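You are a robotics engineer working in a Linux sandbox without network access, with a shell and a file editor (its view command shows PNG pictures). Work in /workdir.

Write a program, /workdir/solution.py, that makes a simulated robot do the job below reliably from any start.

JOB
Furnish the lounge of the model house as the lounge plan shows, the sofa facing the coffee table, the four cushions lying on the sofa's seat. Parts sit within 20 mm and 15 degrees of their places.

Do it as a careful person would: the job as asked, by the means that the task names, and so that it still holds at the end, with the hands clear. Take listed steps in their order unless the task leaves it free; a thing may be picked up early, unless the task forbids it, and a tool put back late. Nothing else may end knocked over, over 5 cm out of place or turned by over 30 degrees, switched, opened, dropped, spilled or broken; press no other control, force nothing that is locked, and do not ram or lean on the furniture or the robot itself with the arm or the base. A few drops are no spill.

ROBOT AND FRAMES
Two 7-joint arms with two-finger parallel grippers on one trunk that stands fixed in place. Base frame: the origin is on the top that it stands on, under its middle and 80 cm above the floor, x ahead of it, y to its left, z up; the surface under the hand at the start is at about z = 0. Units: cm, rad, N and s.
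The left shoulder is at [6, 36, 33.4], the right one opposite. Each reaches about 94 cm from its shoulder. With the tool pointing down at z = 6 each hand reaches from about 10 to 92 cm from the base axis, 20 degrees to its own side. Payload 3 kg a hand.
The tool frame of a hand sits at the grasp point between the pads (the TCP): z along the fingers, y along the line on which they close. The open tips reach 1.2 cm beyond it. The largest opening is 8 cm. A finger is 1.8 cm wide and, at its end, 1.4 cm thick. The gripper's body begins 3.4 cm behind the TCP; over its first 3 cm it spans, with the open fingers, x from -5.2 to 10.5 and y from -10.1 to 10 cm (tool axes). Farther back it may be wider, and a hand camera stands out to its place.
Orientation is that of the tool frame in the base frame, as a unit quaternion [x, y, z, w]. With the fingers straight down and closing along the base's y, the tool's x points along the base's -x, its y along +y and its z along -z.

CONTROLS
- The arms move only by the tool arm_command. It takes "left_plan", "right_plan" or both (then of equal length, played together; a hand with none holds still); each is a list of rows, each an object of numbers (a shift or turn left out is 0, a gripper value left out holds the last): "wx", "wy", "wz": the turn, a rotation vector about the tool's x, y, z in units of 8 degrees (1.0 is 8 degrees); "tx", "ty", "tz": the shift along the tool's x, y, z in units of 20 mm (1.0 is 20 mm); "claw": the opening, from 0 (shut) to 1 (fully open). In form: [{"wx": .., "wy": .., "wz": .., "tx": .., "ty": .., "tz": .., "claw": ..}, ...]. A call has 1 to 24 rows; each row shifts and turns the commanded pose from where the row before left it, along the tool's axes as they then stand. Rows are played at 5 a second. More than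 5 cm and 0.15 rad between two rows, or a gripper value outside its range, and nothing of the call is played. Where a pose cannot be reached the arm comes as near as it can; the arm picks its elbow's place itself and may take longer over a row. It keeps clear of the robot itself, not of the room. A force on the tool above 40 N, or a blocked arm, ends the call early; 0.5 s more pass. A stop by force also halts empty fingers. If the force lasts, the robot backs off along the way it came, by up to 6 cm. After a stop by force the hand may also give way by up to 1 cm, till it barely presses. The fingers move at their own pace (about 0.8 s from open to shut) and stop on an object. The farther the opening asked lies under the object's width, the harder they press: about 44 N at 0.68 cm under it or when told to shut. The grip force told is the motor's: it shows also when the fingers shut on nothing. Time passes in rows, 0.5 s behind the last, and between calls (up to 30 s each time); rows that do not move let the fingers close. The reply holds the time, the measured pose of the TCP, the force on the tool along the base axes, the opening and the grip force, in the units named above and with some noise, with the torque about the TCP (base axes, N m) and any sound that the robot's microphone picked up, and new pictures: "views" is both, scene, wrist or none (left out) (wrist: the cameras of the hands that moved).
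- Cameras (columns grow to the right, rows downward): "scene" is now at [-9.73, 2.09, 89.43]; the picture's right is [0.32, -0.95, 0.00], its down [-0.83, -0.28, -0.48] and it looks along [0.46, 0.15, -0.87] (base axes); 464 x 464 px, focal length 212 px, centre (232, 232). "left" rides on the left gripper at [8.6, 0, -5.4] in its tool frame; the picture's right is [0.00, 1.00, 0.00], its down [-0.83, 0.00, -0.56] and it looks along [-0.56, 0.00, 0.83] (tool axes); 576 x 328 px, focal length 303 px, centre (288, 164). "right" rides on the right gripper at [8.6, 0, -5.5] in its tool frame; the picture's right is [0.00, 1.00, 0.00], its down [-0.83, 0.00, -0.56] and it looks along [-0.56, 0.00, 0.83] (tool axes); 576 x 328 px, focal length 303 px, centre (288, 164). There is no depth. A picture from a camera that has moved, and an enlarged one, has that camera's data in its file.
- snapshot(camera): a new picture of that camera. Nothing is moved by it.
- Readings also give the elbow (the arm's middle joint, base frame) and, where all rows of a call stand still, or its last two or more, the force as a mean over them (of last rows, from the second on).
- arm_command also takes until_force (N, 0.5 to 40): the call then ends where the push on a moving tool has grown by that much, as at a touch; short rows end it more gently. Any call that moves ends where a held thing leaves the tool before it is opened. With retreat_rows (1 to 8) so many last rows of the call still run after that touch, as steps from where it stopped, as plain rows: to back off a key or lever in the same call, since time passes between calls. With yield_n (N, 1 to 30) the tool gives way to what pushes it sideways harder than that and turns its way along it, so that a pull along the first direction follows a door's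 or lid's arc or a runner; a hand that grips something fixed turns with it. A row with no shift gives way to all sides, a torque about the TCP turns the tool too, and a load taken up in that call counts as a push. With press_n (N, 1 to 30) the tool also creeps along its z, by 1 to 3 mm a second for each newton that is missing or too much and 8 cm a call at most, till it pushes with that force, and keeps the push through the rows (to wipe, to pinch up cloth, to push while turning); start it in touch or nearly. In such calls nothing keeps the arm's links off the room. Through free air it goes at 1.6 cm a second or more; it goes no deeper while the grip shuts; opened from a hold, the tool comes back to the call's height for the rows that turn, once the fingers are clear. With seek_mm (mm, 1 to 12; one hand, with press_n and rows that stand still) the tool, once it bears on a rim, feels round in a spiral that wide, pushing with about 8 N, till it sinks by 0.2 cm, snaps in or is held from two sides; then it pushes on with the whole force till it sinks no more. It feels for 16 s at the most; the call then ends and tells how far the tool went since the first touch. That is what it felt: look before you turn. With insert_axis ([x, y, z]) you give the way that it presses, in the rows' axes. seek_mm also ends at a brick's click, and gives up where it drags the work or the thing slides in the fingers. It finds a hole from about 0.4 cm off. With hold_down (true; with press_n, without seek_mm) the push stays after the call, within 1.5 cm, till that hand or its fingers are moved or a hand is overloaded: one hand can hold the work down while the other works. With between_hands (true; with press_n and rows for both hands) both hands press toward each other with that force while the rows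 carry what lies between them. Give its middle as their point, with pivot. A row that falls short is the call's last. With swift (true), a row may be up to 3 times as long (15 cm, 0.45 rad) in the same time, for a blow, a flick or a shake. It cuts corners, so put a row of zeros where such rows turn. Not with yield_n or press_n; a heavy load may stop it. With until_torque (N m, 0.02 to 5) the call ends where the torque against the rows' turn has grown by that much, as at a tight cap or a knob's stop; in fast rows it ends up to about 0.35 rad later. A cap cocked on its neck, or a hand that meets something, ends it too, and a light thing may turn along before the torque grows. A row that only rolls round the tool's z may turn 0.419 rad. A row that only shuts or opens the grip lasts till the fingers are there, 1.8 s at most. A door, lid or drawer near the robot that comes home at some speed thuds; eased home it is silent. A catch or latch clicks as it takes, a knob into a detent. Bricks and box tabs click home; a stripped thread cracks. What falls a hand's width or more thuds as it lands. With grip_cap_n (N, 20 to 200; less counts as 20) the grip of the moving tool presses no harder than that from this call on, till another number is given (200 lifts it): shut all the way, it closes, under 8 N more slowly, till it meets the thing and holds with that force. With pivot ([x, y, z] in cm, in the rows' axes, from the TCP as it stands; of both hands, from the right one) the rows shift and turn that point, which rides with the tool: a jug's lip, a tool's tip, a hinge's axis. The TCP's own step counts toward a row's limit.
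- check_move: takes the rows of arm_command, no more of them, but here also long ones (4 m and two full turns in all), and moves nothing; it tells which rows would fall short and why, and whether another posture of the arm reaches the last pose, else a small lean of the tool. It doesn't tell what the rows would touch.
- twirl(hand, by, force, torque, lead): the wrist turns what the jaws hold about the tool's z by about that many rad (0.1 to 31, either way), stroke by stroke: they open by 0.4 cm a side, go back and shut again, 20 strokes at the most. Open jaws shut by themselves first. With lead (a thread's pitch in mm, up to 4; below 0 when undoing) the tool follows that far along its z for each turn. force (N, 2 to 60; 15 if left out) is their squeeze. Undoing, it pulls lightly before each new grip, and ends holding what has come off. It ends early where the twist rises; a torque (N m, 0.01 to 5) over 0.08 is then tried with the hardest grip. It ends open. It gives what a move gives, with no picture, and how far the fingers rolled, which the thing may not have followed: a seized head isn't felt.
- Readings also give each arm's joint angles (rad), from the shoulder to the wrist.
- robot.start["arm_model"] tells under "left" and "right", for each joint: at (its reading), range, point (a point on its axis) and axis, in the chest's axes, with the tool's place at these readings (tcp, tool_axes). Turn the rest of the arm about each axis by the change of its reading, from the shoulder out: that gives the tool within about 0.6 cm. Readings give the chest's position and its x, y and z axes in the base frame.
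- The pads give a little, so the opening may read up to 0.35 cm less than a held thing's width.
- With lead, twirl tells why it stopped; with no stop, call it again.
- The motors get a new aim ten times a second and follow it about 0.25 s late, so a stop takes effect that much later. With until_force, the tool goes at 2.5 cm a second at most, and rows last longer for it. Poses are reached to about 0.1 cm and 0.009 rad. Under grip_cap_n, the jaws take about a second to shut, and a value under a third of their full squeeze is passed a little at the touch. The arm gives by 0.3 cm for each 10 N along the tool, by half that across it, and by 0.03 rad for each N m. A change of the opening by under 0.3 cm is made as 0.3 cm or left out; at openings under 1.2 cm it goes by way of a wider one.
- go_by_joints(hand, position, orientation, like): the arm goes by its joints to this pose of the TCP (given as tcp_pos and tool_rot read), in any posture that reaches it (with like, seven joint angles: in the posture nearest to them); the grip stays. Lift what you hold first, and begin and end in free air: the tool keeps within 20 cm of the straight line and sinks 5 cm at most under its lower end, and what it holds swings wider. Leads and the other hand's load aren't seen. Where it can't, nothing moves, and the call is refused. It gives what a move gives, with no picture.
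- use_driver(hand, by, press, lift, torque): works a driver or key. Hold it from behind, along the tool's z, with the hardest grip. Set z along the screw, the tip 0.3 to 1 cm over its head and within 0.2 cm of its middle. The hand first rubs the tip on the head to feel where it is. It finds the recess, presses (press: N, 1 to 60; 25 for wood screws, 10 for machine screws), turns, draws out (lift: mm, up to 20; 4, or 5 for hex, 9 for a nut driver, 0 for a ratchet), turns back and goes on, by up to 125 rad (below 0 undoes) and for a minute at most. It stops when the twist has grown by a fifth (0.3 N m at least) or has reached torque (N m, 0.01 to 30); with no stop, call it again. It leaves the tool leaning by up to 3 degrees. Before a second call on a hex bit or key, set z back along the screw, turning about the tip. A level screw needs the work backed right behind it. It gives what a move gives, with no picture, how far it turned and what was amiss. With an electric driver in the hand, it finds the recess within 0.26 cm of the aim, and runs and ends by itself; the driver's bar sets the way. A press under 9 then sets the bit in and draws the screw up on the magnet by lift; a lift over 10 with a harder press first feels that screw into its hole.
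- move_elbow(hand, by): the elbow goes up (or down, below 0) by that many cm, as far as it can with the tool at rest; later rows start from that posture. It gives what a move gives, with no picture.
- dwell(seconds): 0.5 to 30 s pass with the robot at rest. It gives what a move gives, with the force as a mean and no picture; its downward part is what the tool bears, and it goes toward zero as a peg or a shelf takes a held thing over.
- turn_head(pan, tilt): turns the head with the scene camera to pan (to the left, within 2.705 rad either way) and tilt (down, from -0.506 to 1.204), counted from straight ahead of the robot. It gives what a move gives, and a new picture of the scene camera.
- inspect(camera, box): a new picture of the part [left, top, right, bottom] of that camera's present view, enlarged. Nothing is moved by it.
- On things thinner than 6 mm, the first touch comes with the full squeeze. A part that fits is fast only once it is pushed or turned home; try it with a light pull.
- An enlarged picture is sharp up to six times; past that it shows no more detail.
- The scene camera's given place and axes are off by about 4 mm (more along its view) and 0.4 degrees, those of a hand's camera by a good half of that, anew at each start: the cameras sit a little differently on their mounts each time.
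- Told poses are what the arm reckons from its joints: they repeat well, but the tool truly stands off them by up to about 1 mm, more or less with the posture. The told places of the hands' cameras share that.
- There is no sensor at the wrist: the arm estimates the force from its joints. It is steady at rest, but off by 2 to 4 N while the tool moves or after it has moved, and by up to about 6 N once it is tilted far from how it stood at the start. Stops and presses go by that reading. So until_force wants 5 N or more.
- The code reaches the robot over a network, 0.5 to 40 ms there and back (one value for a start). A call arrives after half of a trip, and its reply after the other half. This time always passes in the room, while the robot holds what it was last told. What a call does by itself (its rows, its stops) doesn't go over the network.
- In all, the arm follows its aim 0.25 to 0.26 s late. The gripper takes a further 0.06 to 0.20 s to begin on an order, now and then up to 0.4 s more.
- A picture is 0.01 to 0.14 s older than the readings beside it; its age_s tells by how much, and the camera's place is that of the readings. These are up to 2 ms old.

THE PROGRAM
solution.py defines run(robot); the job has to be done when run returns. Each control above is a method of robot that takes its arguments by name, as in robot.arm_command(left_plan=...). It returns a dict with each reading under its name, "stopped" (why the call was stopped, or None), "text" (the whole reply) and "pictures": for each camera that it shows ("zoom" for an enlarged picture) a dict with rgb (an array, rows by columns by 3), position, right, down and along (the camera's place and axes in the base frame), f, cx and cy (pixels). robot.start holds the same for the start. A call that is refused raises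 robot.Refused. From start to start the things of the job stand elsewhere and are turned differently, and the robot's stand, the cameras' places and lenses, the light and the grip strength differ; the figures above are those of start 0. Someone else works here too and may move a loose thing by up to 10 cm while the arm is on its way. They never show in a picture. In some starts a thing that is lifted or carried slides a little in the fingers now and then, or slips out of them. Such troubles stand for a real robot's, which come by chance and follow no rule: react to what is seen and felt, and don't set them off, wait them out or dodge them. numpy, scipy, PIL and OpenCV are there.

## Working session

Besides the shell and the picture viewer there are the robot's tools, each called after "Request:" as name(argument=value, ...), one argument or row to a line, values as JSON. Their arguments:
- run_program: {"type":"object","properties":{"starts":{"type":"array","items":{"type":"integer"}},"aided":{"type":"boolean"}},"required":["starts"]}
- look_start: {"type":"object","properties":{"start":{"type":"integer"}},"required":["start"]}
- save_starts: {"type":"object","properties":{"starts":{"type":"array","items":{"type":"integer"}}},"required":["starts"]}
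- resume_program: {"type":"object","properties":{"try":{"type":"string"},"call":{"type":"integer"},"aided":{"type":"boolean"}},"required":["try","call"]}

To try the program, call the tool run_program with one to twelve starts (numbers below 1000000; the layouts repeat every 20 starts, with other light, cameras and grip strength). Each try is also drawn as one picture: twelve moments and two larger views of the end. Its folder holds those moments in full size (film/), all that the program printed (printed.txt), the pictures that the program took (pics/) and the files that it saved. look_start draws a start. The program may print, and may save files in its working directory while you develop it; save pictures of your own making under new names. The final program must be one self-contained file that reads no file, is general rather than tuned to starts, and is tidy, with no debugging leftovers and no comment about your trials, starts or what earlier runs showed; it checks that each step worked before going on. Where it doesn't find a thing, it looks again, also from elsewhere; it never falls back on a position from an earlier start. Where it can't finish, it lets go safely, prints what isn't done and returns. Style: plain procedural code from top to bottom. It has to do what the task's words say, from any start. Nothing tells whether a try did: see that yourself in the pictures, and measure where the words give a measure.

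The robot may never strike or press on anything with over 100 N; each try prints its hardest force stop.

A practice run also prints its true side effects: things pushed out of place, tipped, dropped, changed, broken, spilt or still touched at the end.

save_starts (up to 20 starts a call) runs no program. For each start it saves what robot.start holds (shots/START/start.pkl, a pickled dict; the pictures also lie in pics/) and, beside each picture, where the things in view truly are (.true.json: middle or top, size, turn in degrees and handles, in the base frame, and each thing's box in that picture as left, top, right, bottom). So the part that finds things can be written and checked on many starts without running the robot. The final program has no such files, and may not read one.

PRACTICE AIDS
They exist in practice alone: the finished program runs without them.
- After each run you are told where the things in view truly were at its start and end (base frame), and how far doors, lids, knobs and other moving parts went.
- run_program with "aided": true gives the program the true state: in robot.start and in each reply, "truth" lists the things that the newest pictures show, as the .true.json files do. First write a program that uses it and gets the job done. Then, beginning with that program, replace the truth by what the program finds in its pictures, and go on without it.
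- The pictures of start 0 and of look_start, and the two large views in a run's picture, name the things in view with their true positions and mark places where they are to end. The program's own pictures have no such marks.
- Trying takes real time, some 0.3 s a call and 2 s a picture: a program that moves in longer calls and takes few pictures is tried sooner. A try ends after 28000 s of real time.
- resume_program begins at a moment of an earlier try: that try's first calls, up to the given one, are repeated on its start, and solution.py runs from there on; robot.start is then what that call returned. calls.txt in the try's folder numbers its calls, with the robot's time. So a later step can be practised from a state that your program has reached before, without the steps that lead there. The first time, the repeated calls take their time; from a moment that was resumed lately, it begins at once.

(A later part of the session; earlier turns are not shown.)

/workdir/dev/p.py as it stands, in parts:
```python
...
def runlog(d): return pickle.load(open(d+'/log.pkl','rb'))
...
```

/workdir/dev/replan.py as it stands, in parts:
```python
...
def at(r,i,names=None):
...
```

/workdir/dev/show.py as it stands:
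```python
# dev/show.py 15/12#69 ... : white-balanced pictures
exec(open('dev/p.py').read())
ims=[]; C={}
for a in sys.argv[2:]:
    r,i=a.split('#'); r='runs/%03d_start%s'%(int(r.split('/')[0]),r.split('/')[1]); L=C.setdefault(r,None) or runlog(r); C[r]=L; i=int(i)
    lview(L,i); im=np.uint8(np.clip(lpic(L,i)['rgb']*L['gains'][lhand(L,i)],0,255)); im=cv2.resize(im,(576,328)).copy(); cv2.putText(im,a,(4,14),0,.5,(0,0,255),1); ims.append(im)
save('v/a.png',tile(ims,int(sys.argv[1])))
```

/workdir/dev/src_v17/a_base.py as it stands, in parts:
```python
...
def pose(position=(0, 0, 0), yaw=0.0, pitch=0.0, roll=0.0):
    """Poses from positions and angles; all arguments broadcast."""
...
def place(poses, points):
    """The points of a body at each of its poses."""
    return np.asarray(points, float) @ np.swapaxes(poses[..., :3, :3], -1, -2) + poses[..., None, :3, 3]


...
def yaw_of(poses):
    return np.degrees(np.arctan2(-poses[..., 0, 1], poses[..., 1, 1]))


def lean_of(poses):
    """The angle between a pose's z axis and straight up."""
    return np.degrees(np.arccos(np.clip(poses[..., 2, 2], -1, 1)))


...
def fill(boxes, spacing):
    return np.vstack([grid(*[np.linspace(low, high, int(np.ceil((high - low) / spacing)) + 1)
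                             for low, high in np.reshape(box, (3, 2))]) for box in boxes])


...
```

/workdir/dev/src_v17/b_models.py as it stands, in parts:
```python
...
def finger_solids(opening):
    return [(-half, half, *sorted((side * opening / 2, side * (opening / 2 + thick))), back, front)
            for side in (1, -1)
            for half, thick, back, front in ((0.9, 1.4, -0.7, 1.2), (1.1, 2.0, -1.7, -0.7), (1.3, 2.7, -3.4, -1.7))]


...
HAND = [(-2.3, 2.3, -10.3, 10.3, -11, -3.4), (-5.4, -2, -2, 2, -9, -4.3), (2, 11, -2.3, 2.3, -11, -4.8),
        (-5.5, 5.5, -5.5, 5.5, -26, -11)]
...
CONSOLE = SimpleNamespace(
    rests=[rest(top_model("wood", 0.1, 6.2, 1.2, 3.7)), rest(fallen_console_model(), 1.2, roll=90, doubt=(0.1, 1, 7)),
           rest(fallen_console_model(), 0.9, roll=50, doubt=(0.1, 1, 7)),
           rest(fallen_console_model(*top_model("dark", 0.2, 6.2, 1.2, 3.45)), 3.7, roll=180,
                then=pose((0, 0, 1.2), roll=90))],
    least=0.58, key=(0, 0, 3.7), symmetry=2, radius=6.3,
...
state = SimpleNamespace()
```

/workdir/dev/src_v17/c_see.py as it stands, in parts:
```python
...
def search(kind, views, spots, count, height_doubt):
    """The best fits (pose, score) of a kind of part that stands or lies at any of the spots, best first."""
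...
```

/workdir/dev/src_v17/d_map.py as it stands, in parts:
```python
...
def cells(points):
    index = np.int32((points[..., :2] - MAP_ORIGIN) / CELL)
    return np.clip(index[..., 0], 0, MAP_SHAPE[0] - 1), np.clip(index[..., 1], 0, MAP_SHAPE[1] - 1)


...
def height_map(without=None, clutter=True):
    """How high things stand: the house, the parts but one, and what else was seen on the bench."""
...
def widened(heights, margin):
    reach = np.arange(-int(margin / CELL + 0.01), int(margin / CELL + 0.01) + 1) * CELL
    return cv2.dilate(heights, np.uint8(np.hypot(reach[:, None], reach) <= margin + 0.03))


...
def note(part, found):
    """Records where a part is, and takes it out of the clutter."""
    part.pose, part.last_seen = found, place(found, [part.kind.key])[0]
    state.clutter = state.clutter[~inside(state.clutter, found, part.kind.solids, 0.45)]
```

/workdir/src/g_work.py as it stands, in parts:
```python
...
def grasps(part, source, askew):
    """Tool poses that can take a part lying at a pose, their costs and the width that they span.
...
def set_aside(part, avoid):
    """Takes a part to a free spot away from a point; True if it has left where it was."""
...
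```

View /workdir/v/a.png

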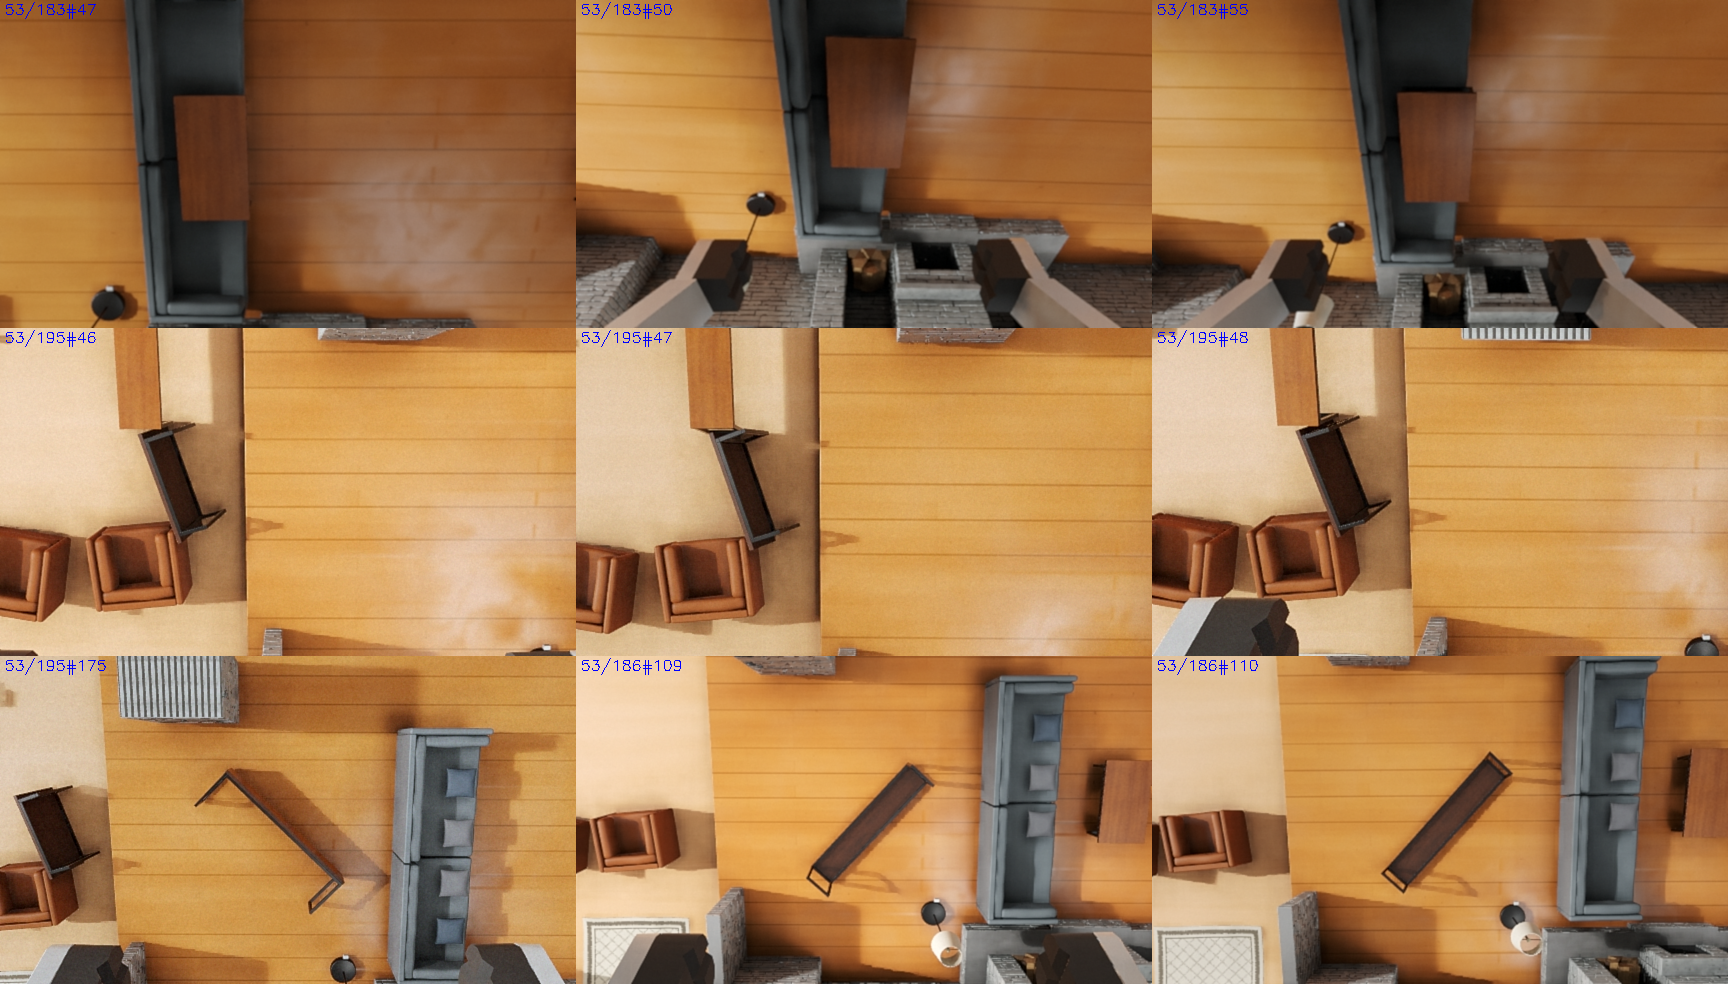

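```bash
cd /workdir && python3 - <<'E'
import glob,re,collections
runs=0; picks=collections.Counter(); slips=collections.defaultdict(list)
for f in sorted(glob.glob('runs/*/log.txt')):
    L=open(f,errors='ignore').read().split('\n')
    if not any('END' in l for l in L): continue
    runs+=1; cur=None
    for i,l in enumerate(L):
        m=re.search(r'plan (?:ASIDE )?(.*?) direct',l)
        if m: cur=m.group(1); cur='cushion' if 'cushion' in cur else cur; plan=l
        if 'pick ok' in l: picks[cur]+=1; w=l.split()[-1]
        if 'left the tool' in l and 'STOP' in l and not any('INJECTED' in x for x in L[i:i+3]):
            nxt=[x for x in L[i:i+3] if 'carry' in x or 'lower' in x]
            slips[cur].append((f.split('/')[1],w,nxt[0].split('at')[-1] if nxt else ''))
print(runs,picks)
for k,v in slips.items():
    print(k,len(v))
    if k in('coffee table','console','sofa'):
        for x in v: print('   ',*x)
E
grep -a "plan coffee" runs/053_start183/log.txt | cut -c1-150 | sed -n '5,22p'
```

```text
106 Counter({'cushion': 523, 'palm': 198, 'lamp': 178, 'console': 142, 'coffee table': 129, 'sofa': 128, None: 10})
cushion 15
sofa 2
    030_start100 5.8  [43.1, 34.3, 4.6]
    047_start190 5.81  [39.4, 35.2, 5.5]
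console 5
    031_start108 2.34  [45.2, -0.6, 10.8]
    043_start172 2.33  [46.3, 3.9, 7.8]
    043_start174 2.3  [39.7, -12.8, 7.2]
    046_start192 2.35  [44.1, -1.4, 14.2]
    053_start186 0.17  [47.8, 21.7, 7.0]
coffee table 4
    042_start140 3.74  [42.8, 19.6, 7.7]
    043_start175 3.75  [44.0, -1.3, 7.2]
    048_start195 3.78  [43.1, 5.4, 5.1]
    048_start195 3.75  [44.2, 24.1, 4.6]
palm 5
[260]  plan coffee table direct/via [16.4, 19.5, 24.7] left pick [41.9, 46.8, 5.4] yaw 0 lean 0 drop [42.1, 53.9, 3.2] yaw -0 lean 0
[283]  plan coffee table direct/via [18.0, 19.5, 24.7] left pick [44.9, 46.9, 5.4] yaw 0 lean 0 drop [45.1, 53.8, 3.2] yaw -0 lean 0
[305]  plan coffee table direct/via [128.6, 126.6, 274.2] NONE
[1052]  plan coffee table direct/via [5.4, 6.5, 29.0] left pick [46.0, 46.9, 5.1] yaw 1 lean 6 drop [46.1, 53.8, 3.2] yaw -0 lean 0
[1074]  plan coffee table direct/via [5.5, 7.3, 40.5] left pick [42.0, 46.8, 4.4] yaw 0 lean 10 drop [42.1, 53.9, 3.2] yaw -0 lean 0
[1116]  plan coffee table direct/via [7.1, 10.2, 24.3] left pick [43.9, 46.9, 5.0] yaw 1 lean 0 drop [44.1, 53.9, 3.2] yaw -0 lean 0
[1138]  plan coffee table direct/via [8.1, 11.3, 24.6] left pick [43.0, 46.9, 4.9] yaw 0 lean 0 drop [43.1, 53.9, 3.2] yaw -0 lean 0
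[1160]  plan coffee table direct/via [9.8, 11.3, 24.7] left pick [44.9, 46.8, 5.0] yaw 1 lean 0 drop [45.1, 53.8, 3.2] yaw -0 lean 0
[1182]  plan coffee table direct/via [11.3, 12.2, 252.6] left pick [44.0, 46.8, 4.5] yaw -0 lean 7 drop [44.1, 53.9, 3.2] yaw -0 lean 12
[1224]  plan coffee table direct/via [10.6, 12.0, 24.7] left pick [45.9, 46.8, 5.0] yaw 0 lean 0 drop [46.1, 53.8, 3.2] yaw -0 lean 0
[1803]  plan coffee table direct/via [12.1, 13.4, 255.1] left pick [43.0, 46.8, 4.2] yaw -1 lean 6 drop [43.1, 53.9, 3.2] yaw -0 lean 12
[1825]  plan coffee table direct/via [14.2, 17.3, 33.6] left pick [42.0, 46.8, 4.7] yaw 1 lean 12 drop [42.1, 53.9, 3.2] yaw -0 lean 12
[1847]  plan coffee table direct/via [14.8, 18.7, 255.4] left pick [44.9, 46.8, 4.9] yaw 0 lean 31 drop [45.1, 53.8, 3.2] yaw -0 lean 12
[1872]  plan coffee table direct/via [16.6, 19.2, 30.9] left pick [46.0, 46.8, 4.9] yaw 0 lean 0 drop [46.1, 53.8, 3.2] yaw -0 lean 0
[1894]  plan coffee table direct/via [13.2, 16.9, 49.8] left pick [42.0, 46.8, 4.3] yaw 1 lean 9 drop [42.1, 53.9, 3.2] yaw -0 lean 0
[1915]  plan coffee table direct/via [19.2, 20.3, 50.0] left pick [44.9, 46.8, 5.0] yaw 1 lean 4 drop [45.1, 53.8, 3.2] yaw -0 lean 12
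[1937]  plan coffee table direct/via [19.8, 20.3, 50.4] left pick [43.9, 46.8, 4.8] yaw 1 lean 22 drop [44.1, 53.9, 3.2] yaw -0 lean 12
[2527]  plan coffee table direct/via [22.3, 26.2, 131.5] left pick [45.9, 46.9, 5.0] yaw 0 lean 24 drop [46.1, 53.8, 3.2] yaw -0 lean 12
```

```bash
cd /workdir && cat dev/replan.py; grep -a "lower stop\|plan con" runs/053_start186/log.txt | awk -F'[][]' '{n=$2+0; if (n>=440) print}' | cut -c1-150 | head -40
```

```text
# rebuild a planning state from a run's log: at(run, view)
exec(open('dev/p.py').read())
def at(r,i,names=None):
    L=runlog(r); state.readings={}
    for h in SIDE:
        P=parking(h); state.readings[h+'_tcp_pos']=P[:3,3]; state.readings[h+'_tool_rot']=Rotation.from_matrix(P[:3,:3]).as_quat()
    state.parts = {name: SimpleNamespace(name=name, kind=kind, spot=np.array(spot), base=base, nudge=nudge, pose=None,last_seen=None, failed=[], missed=[], mistaken=[]) for name, kind, spot, base, nudge in PLAN}
    fix_house(L['house']); e=[e for e in L['events'] if e[0]=='scan' and e[1] and e[1][0]<=i][-1]; state.clutter=e[4].astype(float); T=[]
    for k in range(i,-1,-1):
        for t in L['views'][k]['truth']:
            if t['name'] in KN and 'size' in t:
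                same=[o for o in T if o['name']==t['name']]
                if len(same)<(4 if 'cushion' in t['name'] else 1) and all(np.linalg.norm(np.subtract(o['centre'],t['centre']))>1 for o in same): T.append(t)
    pairs=sorted(((np.linalg.norm(t['centre'][:2]-place(state.house,[p.spot])[0,:2]),j,p.name) for j,t in enumerate(T) for p in state.parts.values() if KN[t['name']] is p.kind))
    used=set()
    for d,j,n in pairs:
        p=state.parts[n]; t=T[j]
        if j not in used and p.pose is None: used.add(j); note(p,tpose(t))
    return L
reachable=lambda *a: True; make_way=lambda h: None
_pm=plan_moves; PM=[]
def plan_moves(*a,**k): o=_pm(*a,**k); PM.append(round(float(min([m.cost for m in o]+[999])),1)); return o
def tell(p,limit=90):
    m=choose_move(p,limit); o=m and (m.hand,m.grasp,m.release); print(p.name,np.round(p.pose[:3,3],1),PM[-3:],o and (o[0],o[1][:3,3].round(1),round(float(yaw_of(o[1]))),round(180-float(lean_of(o[1]))),o[2][:3,3].round(1),round(float(yaw_of(o[2]))),round(180-float(lean_of(o[2])))))
    return o
[452]  plan console direct/via [8.1, 15.7] left pick [31.3, 7.6, 3.8] yaw -97 lean 54 drop [48.3, 21.7, 4.0] yaw 45 lean 36
[461]   lower stop -0.01 F [-3.2, -0.3, -0.5]
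[468]   lower stop 0.55 F [-3.8, -0.4, 2.1]
[489]  plan console direct/via [257.6, 23.8] left pick [48.3, 21.5, 4.0] yaw -135 lean 37 drop [39.8, 30.4, 4.0] yaw 45 lean 37
[498]   lower stop 0.07 F [-2.6, 0.5, 0.3]
[518]  plan console direct/via [256.4, 46.6] NONE
[556]   lower stop 0.16 F [-0.9, 2.8, 2.4]
[563]   lower stop -0.05 F [-1.6, 1.6, 0.1]
[580]  plan console direct/via [35.0, 43.8] left pick [49.8, 23.3, 5.0] yaw 48 lean 42 drop [31.2, 0.9, 2.7] yaw -0 lean 48
[587]   lower stop 1.08 F [-2.2, -0.2, 1.1]
[606]  plan console direct/via [40.9, 45.6] NONE
[636]  plan console direct/via [256.4, 46.6] NONE
[654]   lower stop 0.08 F [-1.8, 1.3, -0.1]
[661]   lower stop 0.22 F [-0.9, 1.8, 5.7]
[715]   lower stop 1.01 F [-2.1, 0.9, 0.2]
[741]   lower stop 0.99 F [-3.6, 0.5, 0.9]
[795]   lower stop 0.00 F [-1.1, 1.7, 0.4]
[802]   lower stop 0.33 F [-1.5, 2.1, 0.0]
[819]  plan console direct/via [45.1, 53.9] left pick [49.8, 23.3, 5.0] yaw 48 lean 42 drop [32.2, 0.9, 2.7] yaw -0 lean 48
[827]   lower stop 1.08 F [-2.6, -0.2, -0.9]
[847]  plan console direct/via [256.7, 60.7] left pick [49.8, 23.3, 5.0] yaw -132 lean 42 drop [37.3, 10.6, 3.8] yaw -42 lean 42
[856]   lower stop 0.95 F [-2.9, 0.1, 0.4]
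[874]  plan console direct/via [256.7, 64.7] left pick [49.8, 23.3, 5.0] yaw -132 lean 42 drop [37.3, 10.5, 3.8] yaw -42 lean 42
[883]   lower stop 0.97 F [-2.4, -0.2, 1.0]
[904]  plan console direct/via [256.7, 66.8] right pick [49.8, 23.3, 5.0] yaw 48 lean 42 drop [30.9, 0.9, 3.8] yaw 3 lean 42
[913]   lower stop 0.94 F [-0.6, 1.6, 2.1]
[934]  plan console direct/via [256.7, 72.9] left pick [49.8, 23.3, 5.0] yaw -132 lean 42 drop [37.3, 10.6, 3.8] yaw -42 lean 42
[943]   lower stop 0.98 F [-1.7, -0.4, 0.5]
[960]  plan console direct/via [62.9, 71.7] left pick [49.8, 23.3, 5.0] yaw 48 lean 42 drop [32.2, 0.9, 2.7] yaw -0 lean 48
[967]   lower stop 1.04 F [-3.2, 0.1, -0.5]
[987]  plan console direct/via [256.7, 80.9] left pick [49.8, 23.3, 5.0] yaw -132 lean 42 drop [37.3, 10.5, 3.8] yaw -42 lean 42
[995]   lower stop 1.02 F [-3.5, -0.5, -0.1]
[1019]   lower stop -0.05 F [-1.7, 1.1, 0.4]
[1026]   lower stop 0.27 F [-3.1, 1.5, 0.2]
[1062]   lower stop 0.99 F [-2.6, -0.3, -0.7]
[1119]   lower stop -0.01 F [-2.6, 0.3, -0.1]
[1126]   lower stop 0.31 F [-2.0, 2.2, 1.3]
[1142]  plan console direct/via [256.7, 92.2] NONE
[1160]   lower stop 0.07 F [-2.9, 1.9, 0.6]
[1167]   lower stop 0.25 F [-2.8, 1.4, 5.0]
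```

```bash
cd /workdir && ls runs/049_start206; grep -an "40 N\|limit" runs/049_start206/calls.txt | cut -c1-300 | head; sed -n 100,112p runs/049_start206/calls.txt | cut -c1-200; cat runs/049_start206/printed.txt; diff dev/src_v15/b_models.py dev/src_v16/b_models.py | head -60
```

```text
calls.txt
film.png
printed.txt
solution.py
100 179.2 s check_move
101 184.2 s arm_command
102 184.2 s check_move
103 184.2 s inspect
104 185.2 s arm_command
105 185.2 s inspect
106 186.5 s arm_command
107 186.5 s inspect
108 187.7 s arm_command
109 187.7 s inspect
110 189.9 s check_move
111 190.0 s check_move
112 192.8 s arm_command
The lounge is furnished as the plan shows.
80c80
< def palm_model():
---
> def palm_leaves():
84,85c84,88
<     leaves = [place(pose(yaw=turn) @ pose((out, 0, z), pitch=lean), blade) for turn, out, z, lean in stems]
<     return [("leaf", 0.55, np.vstack(leaves)), ("not leaf", 0.3, circle(1.6, 1.5, 12)),
---
>     return np.vstack([place(pose(yaw=turn) @ pose((out, 0, z), pitch=lean), blade) for turn, out, z, lean in stems])
> 
> 
> def palm_model():
>     return [("leaf", 0.55, palm_leaves()), ("not leaf", 0.3, circle(1.6, 1.5, 12)),
88a92,98
> def upturned_palm_model():
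>     leaves = palm_leaves()
>     return [("leaf", 0.4, leaves[np.hypot(*leaves.T[:2]) > 0.55]), ("not leaf", 0.2, circle(1.6, 1.5, 12)),
>             ("grey", 0.2, circle(0.22, 0, 6)), ("not dark", 0.05, circle(0.15, 0, 6)),
>             (None, 0.15, circle(0.36, 0, 12))]
> 
> 
97,99c107,111
< def rest(model, height=0.0, pitch=0, roll=0, doubt=(0, 0, 0)):
<     """A way for a part to stand or lie, and by how much its height, pitch and roll may differ from that."""
<     return SimpleNamespace(model=model, pose=pose((0, 0, height), 0, pitch, roll), doubt=doubt)
---
> def rest(model, height=0.0, pitch=0, roll=0, doubt=(0, 0, 0), then=pose()):
>     """A way for a part to stand or lie, and by how much its height, pitch and roll may differ from that.
> 
>     Then is how it is set down next: upright, or on its side if one turn of the hand can't stand it up."""
>     return SimpleNamespace(model=model, pose=pose((0, 0, height), 0, pitch, roll), doubt=doubt, then=then)
149c161,162
<            rest(fallen_console_model(*top_model("dark", 0.2, 6.2, 1.2, 3.45)), 3.7, roll=180)],
---
>            rest(fallen_console_model(*top_model("dark", 0.2, 6.2, 1.2, 3.45)), 3.7, roll=180,
>                 then=pose((0, 0, 1.2), roll=90))],
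167c180,181
<     rests=[rest(palm_model()), rest(fallen_palm_model(), 0.36, pitch=75)],
---
>     rests=[rest(palm_model()), rest(fallen_palm_model(), 0.36, pitch=75),
>            rest(upturned_palm_model(), 2.05, pitch=186, then=pose((0, 0, 1.65), pitch=115) @ pose(yaw=120))],
173,175c187,188
< # The lounge plan in the house's frame: name, kind, spot, the part that it stands on or against, and how far toward
< # the coffee table it is shifted, counted from that part, to leave room for a finger.
< # The work goes from the far end of the lounge to the near one, so that little is carried over what already stands.
---
> # The lounge plan in the house's frame, in the order of work: name, kind, spot, the part that it stands on or against,
> # and how far toward the coffee table it is shifted, counted from that part, to leave room for a finger.
177d189
<         ("coffee table", COFFEE_TABLE, (-1.0, -1.8, FLOOR), None, 0),
178a191
>         ("coffee table", COFFEE_TABLE, (-1.0, -1.8, FLOOR), None, 0),
```

```bash
cd /workdir && cat > dev/q1.py <<'E'
exec(open('dev/replan.py').read())
L=at('runs/053_start186',131)
p=state.parts['console']
T=[t for t in L['views'][131]['truth'] if 'console' in t['name']][0]; print(T)
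P=pose((46.2,28.4,1.2),-133+90)@CONSOLE.rests[3].pose; note(p,P)
poses,cost,span=grasps(p,P,False)
for g,c in zip(poses,cost):
    if c<100 and np.linalg.norm(g[:3,3]-(49.8,23.3,5))<.6:
        print(g[:3,3].round(1),round(float(yaw_of(g))),round(180-float(lean_of(g))),'axis',g[:3,2].round(2),'x',g[:3,0].round(2),'y',g[:3,1].round(2))
        H=height_map(p)
        for name,box in zip('body black cam flange'.split(),HAND):
            pts=place(g,fill([box],.5)); s=H[cells(pts)]-pts[:,2]; i=s.argmax(); print('   ',name,s[i].round(2),pts[i].round(1), 'wide', (widened(H,1.5)[cells(pts)]-pts[:,2]).max().round(2))
        pts=place(g,fill(finger_solids(1.5),.3)); print('    fingers in console frame', place(np.linalg.inv(P),pts).min(0).round(1),place(np.linalg.inv(P),pts).max(0).round(1))
print(state.house[:3,3])
E
python3 dev/q1.py; python3 dev/show.py 2 53/186#131 53/186#130
```

```text
{'name': 'miniature console table', 'centre': [46.2, 28.4, 3.1], 'size': [2.4, 12.4, 3.7], 'yaw': -133.0, 'tilt': 180, 'foot_top_z': [1.2, 4.9]}
[49.6 23.1  5. ] 47 54 axis [ 0.55  0.59 -0.59] x [-0.4  -0.43 -0.81] y [-0.73  0.68  0.  ]
    body 1.17 [51.5 16.5  5.8] wide 1.91
    black -7.9 [49.5 20.   9.1] wide -7.9
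    cam 2.33 [42.9 15.2 -1.1] wide 2.33
    flange -3.57 [45.3 10.5  7. ] wide -3.42
    fingers in console frame [ 2.6  0.1 -3.1] [9.6 5.1 1.4]
[49.6 23.1  5. ] 47 42 axis [ 0.46  0.49 -0.74] x [-0.51 -0.54 -0.67] y [-0.73  0.68  0.  ]
    body 0.66 [51.5 16.5  6.3] wide 0.97
    black -8.38 [50.2 20.8  9.6] wide -8.38
    cam -0.05 [41.5 15.1  1.3] wide -0.05
    flange -6.01 [45.9 11.   9.5] wide -5.97
    fingers in console frame [ 2.6  0.  -3.5] [9.6 4.7 1.3]
[49.6 23.1  5. ] -133 54 axis [ 0.55  0.59 -0.59] x [0.4  0.43 0.81] y [ 0.73 -0.68 -0.  ]
    body 1.17 [51.5 16.5  5.8] wide 1.91
    black -1.91 [43.6 19.6  3.1] wide -1.91
    cam -8.19 [46.1 22.7  9.4] wide -8.19
    flange -3.57 [45.3 10.5  7. ] wide -3.42
    fingers in console frame [ 2.6  0.1 -3.1] [9.6 5.1 1.4]
[49.6 23.1  5. ] -133 42 axis [ 0.46  0.49 -0.74] x [0.51 0.54 0.67] y [ 0.73 -0.68 -0.  ]
    body 0.66 [51.1 16.8  6.3] wide 0.97
    black -3.43 [44.2 18.8  4.6] wide -3.43
    cam -8.75 [48.1 22.2 10. ] wide -8.75
    flange -6.01 [45.9 11.   9.5] wide -5.97
    fingers in console frame [ 2.6  0.  -3.5] [9.6 4.7 1.3]
[44.98785223 51.05049306  0.        ]
```

View /workdir/v/a.png

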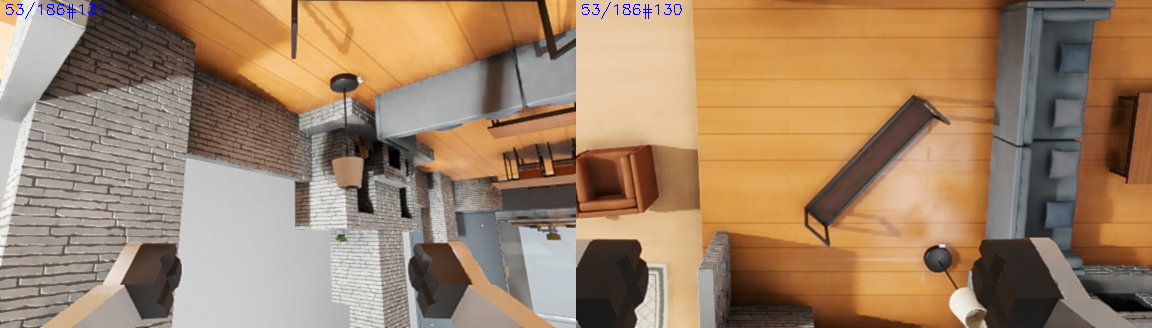

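```bash
cd /workdir
cat dev/show.py; python3 - <<'E'
exec(open('/workdir/dev/p.py').read())
L=runlog('runs/052_start191')
for e in L['events']:
    if e[0]=='scan' and e[1] and 1140<L['views'][e[1][0]]['call']<1640: print(e[1][0],L['views'][e[1][0]]['call'],np.round(e[2],1),round(e[3],1),end=' | ')
E
```

```text
# dev/show.py 15/12#69 ... : white-balanced pictures
exec(open('dev/p.py').read())
ims=[]; C={}
for a in sys.argv[2:]:
    r,i=a.split('#'); r='runs/%03d_start%s'%(int(r.split('/')[0]),r.split('/')[1]); L=C.setdefault(r,None) or runlog(r); C[r]=L; i=int(i)
    lview(L,i); im=np.uint8(np.clip(lpic(L,i)['rgb']*L['gains'][lhand(L,i)],0,255)); im=cv2.resize(im,(576,328)).copy(); cv2.putText(im,a,(4,14),0,.5,(0,0,255),1); ims.append(im)
save('v/a.png',tile(ims,int(sys.argv[1])))
314 1141 [28.9 32.   1.2] 1 | 318 1151 [39.9 46.   3. ] 1.4 | 322 1164 [42.4 13.6  4.3] 2.0 | 326 1174 [42.4 13.6  4.3] 1 | 330 1184 [32.2  0.5  2.1] 2.0 | 336 1218 [39.  54.2  3. ] 2.0 | 340 1228 [39.  54.2  3. ] 1 | 344 1238 [38.9 54.1  3.7] 2.0 | 348 1248 [39.  54.2  3. ] 1 | 352 1258 [38.9 54.2  3.4] 2.0 | 356 1268 [51.9  3.   0. ] 1 | 360 1278 [40.9  7.   0. ] 1 | 364 1288 [29.9  7.   0. ] 1 | 368 1298 [18.9  7.   0. ] 1 | 372 1308 [31.9 46.   1.2] 1 | 376 1318 [52.5 -6.7  3.6] 2.0 | 380 1329 [51.9  3.   0. ] 1 | 384 1339 [40.9  7.   0. ] 1 | 388 1349 [29.9  7.   0. ] 1 | 392 1359 [18.9  7.   0. ] 1 | 396 1369 [31.9 46.   1.2] 1 | 400 1379 [52.5 -2.6  3.7] 2.0 | 404 1389 [44.  31.7  4.9] 1.4 | 410 1420 [25.6  9.4  1.5] 2.0 | 415 1448 [37.3 18.8  5. ] 2.0 | 420 1472 [36.1 15.2  1.5] 2.0 | 425 1499 [36.  15.4  1.5] 2.0 | 431 1534 [28.9 32.   1.2] 1 | 435 1544 [39.9 46.   3. ] 1.4 | 439 1554 [39.  54.2  3. ] 2.0 | 444 1577 [39.  54.2  1.7] 2.0 | 448 1587 [39.  54.2  1.7] 1 | 452 1597 [39.2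 54.1  1.5] 2.0 | 458 1628 [39.  54.2  3. ] 2.0 | 
```

```bash
cd /workdir && python3 dev/show.py 3 52/191#330 52/191#332 52/191#336 52/191#337 52/191#338 52/191#458
```

```text
(no output)
```

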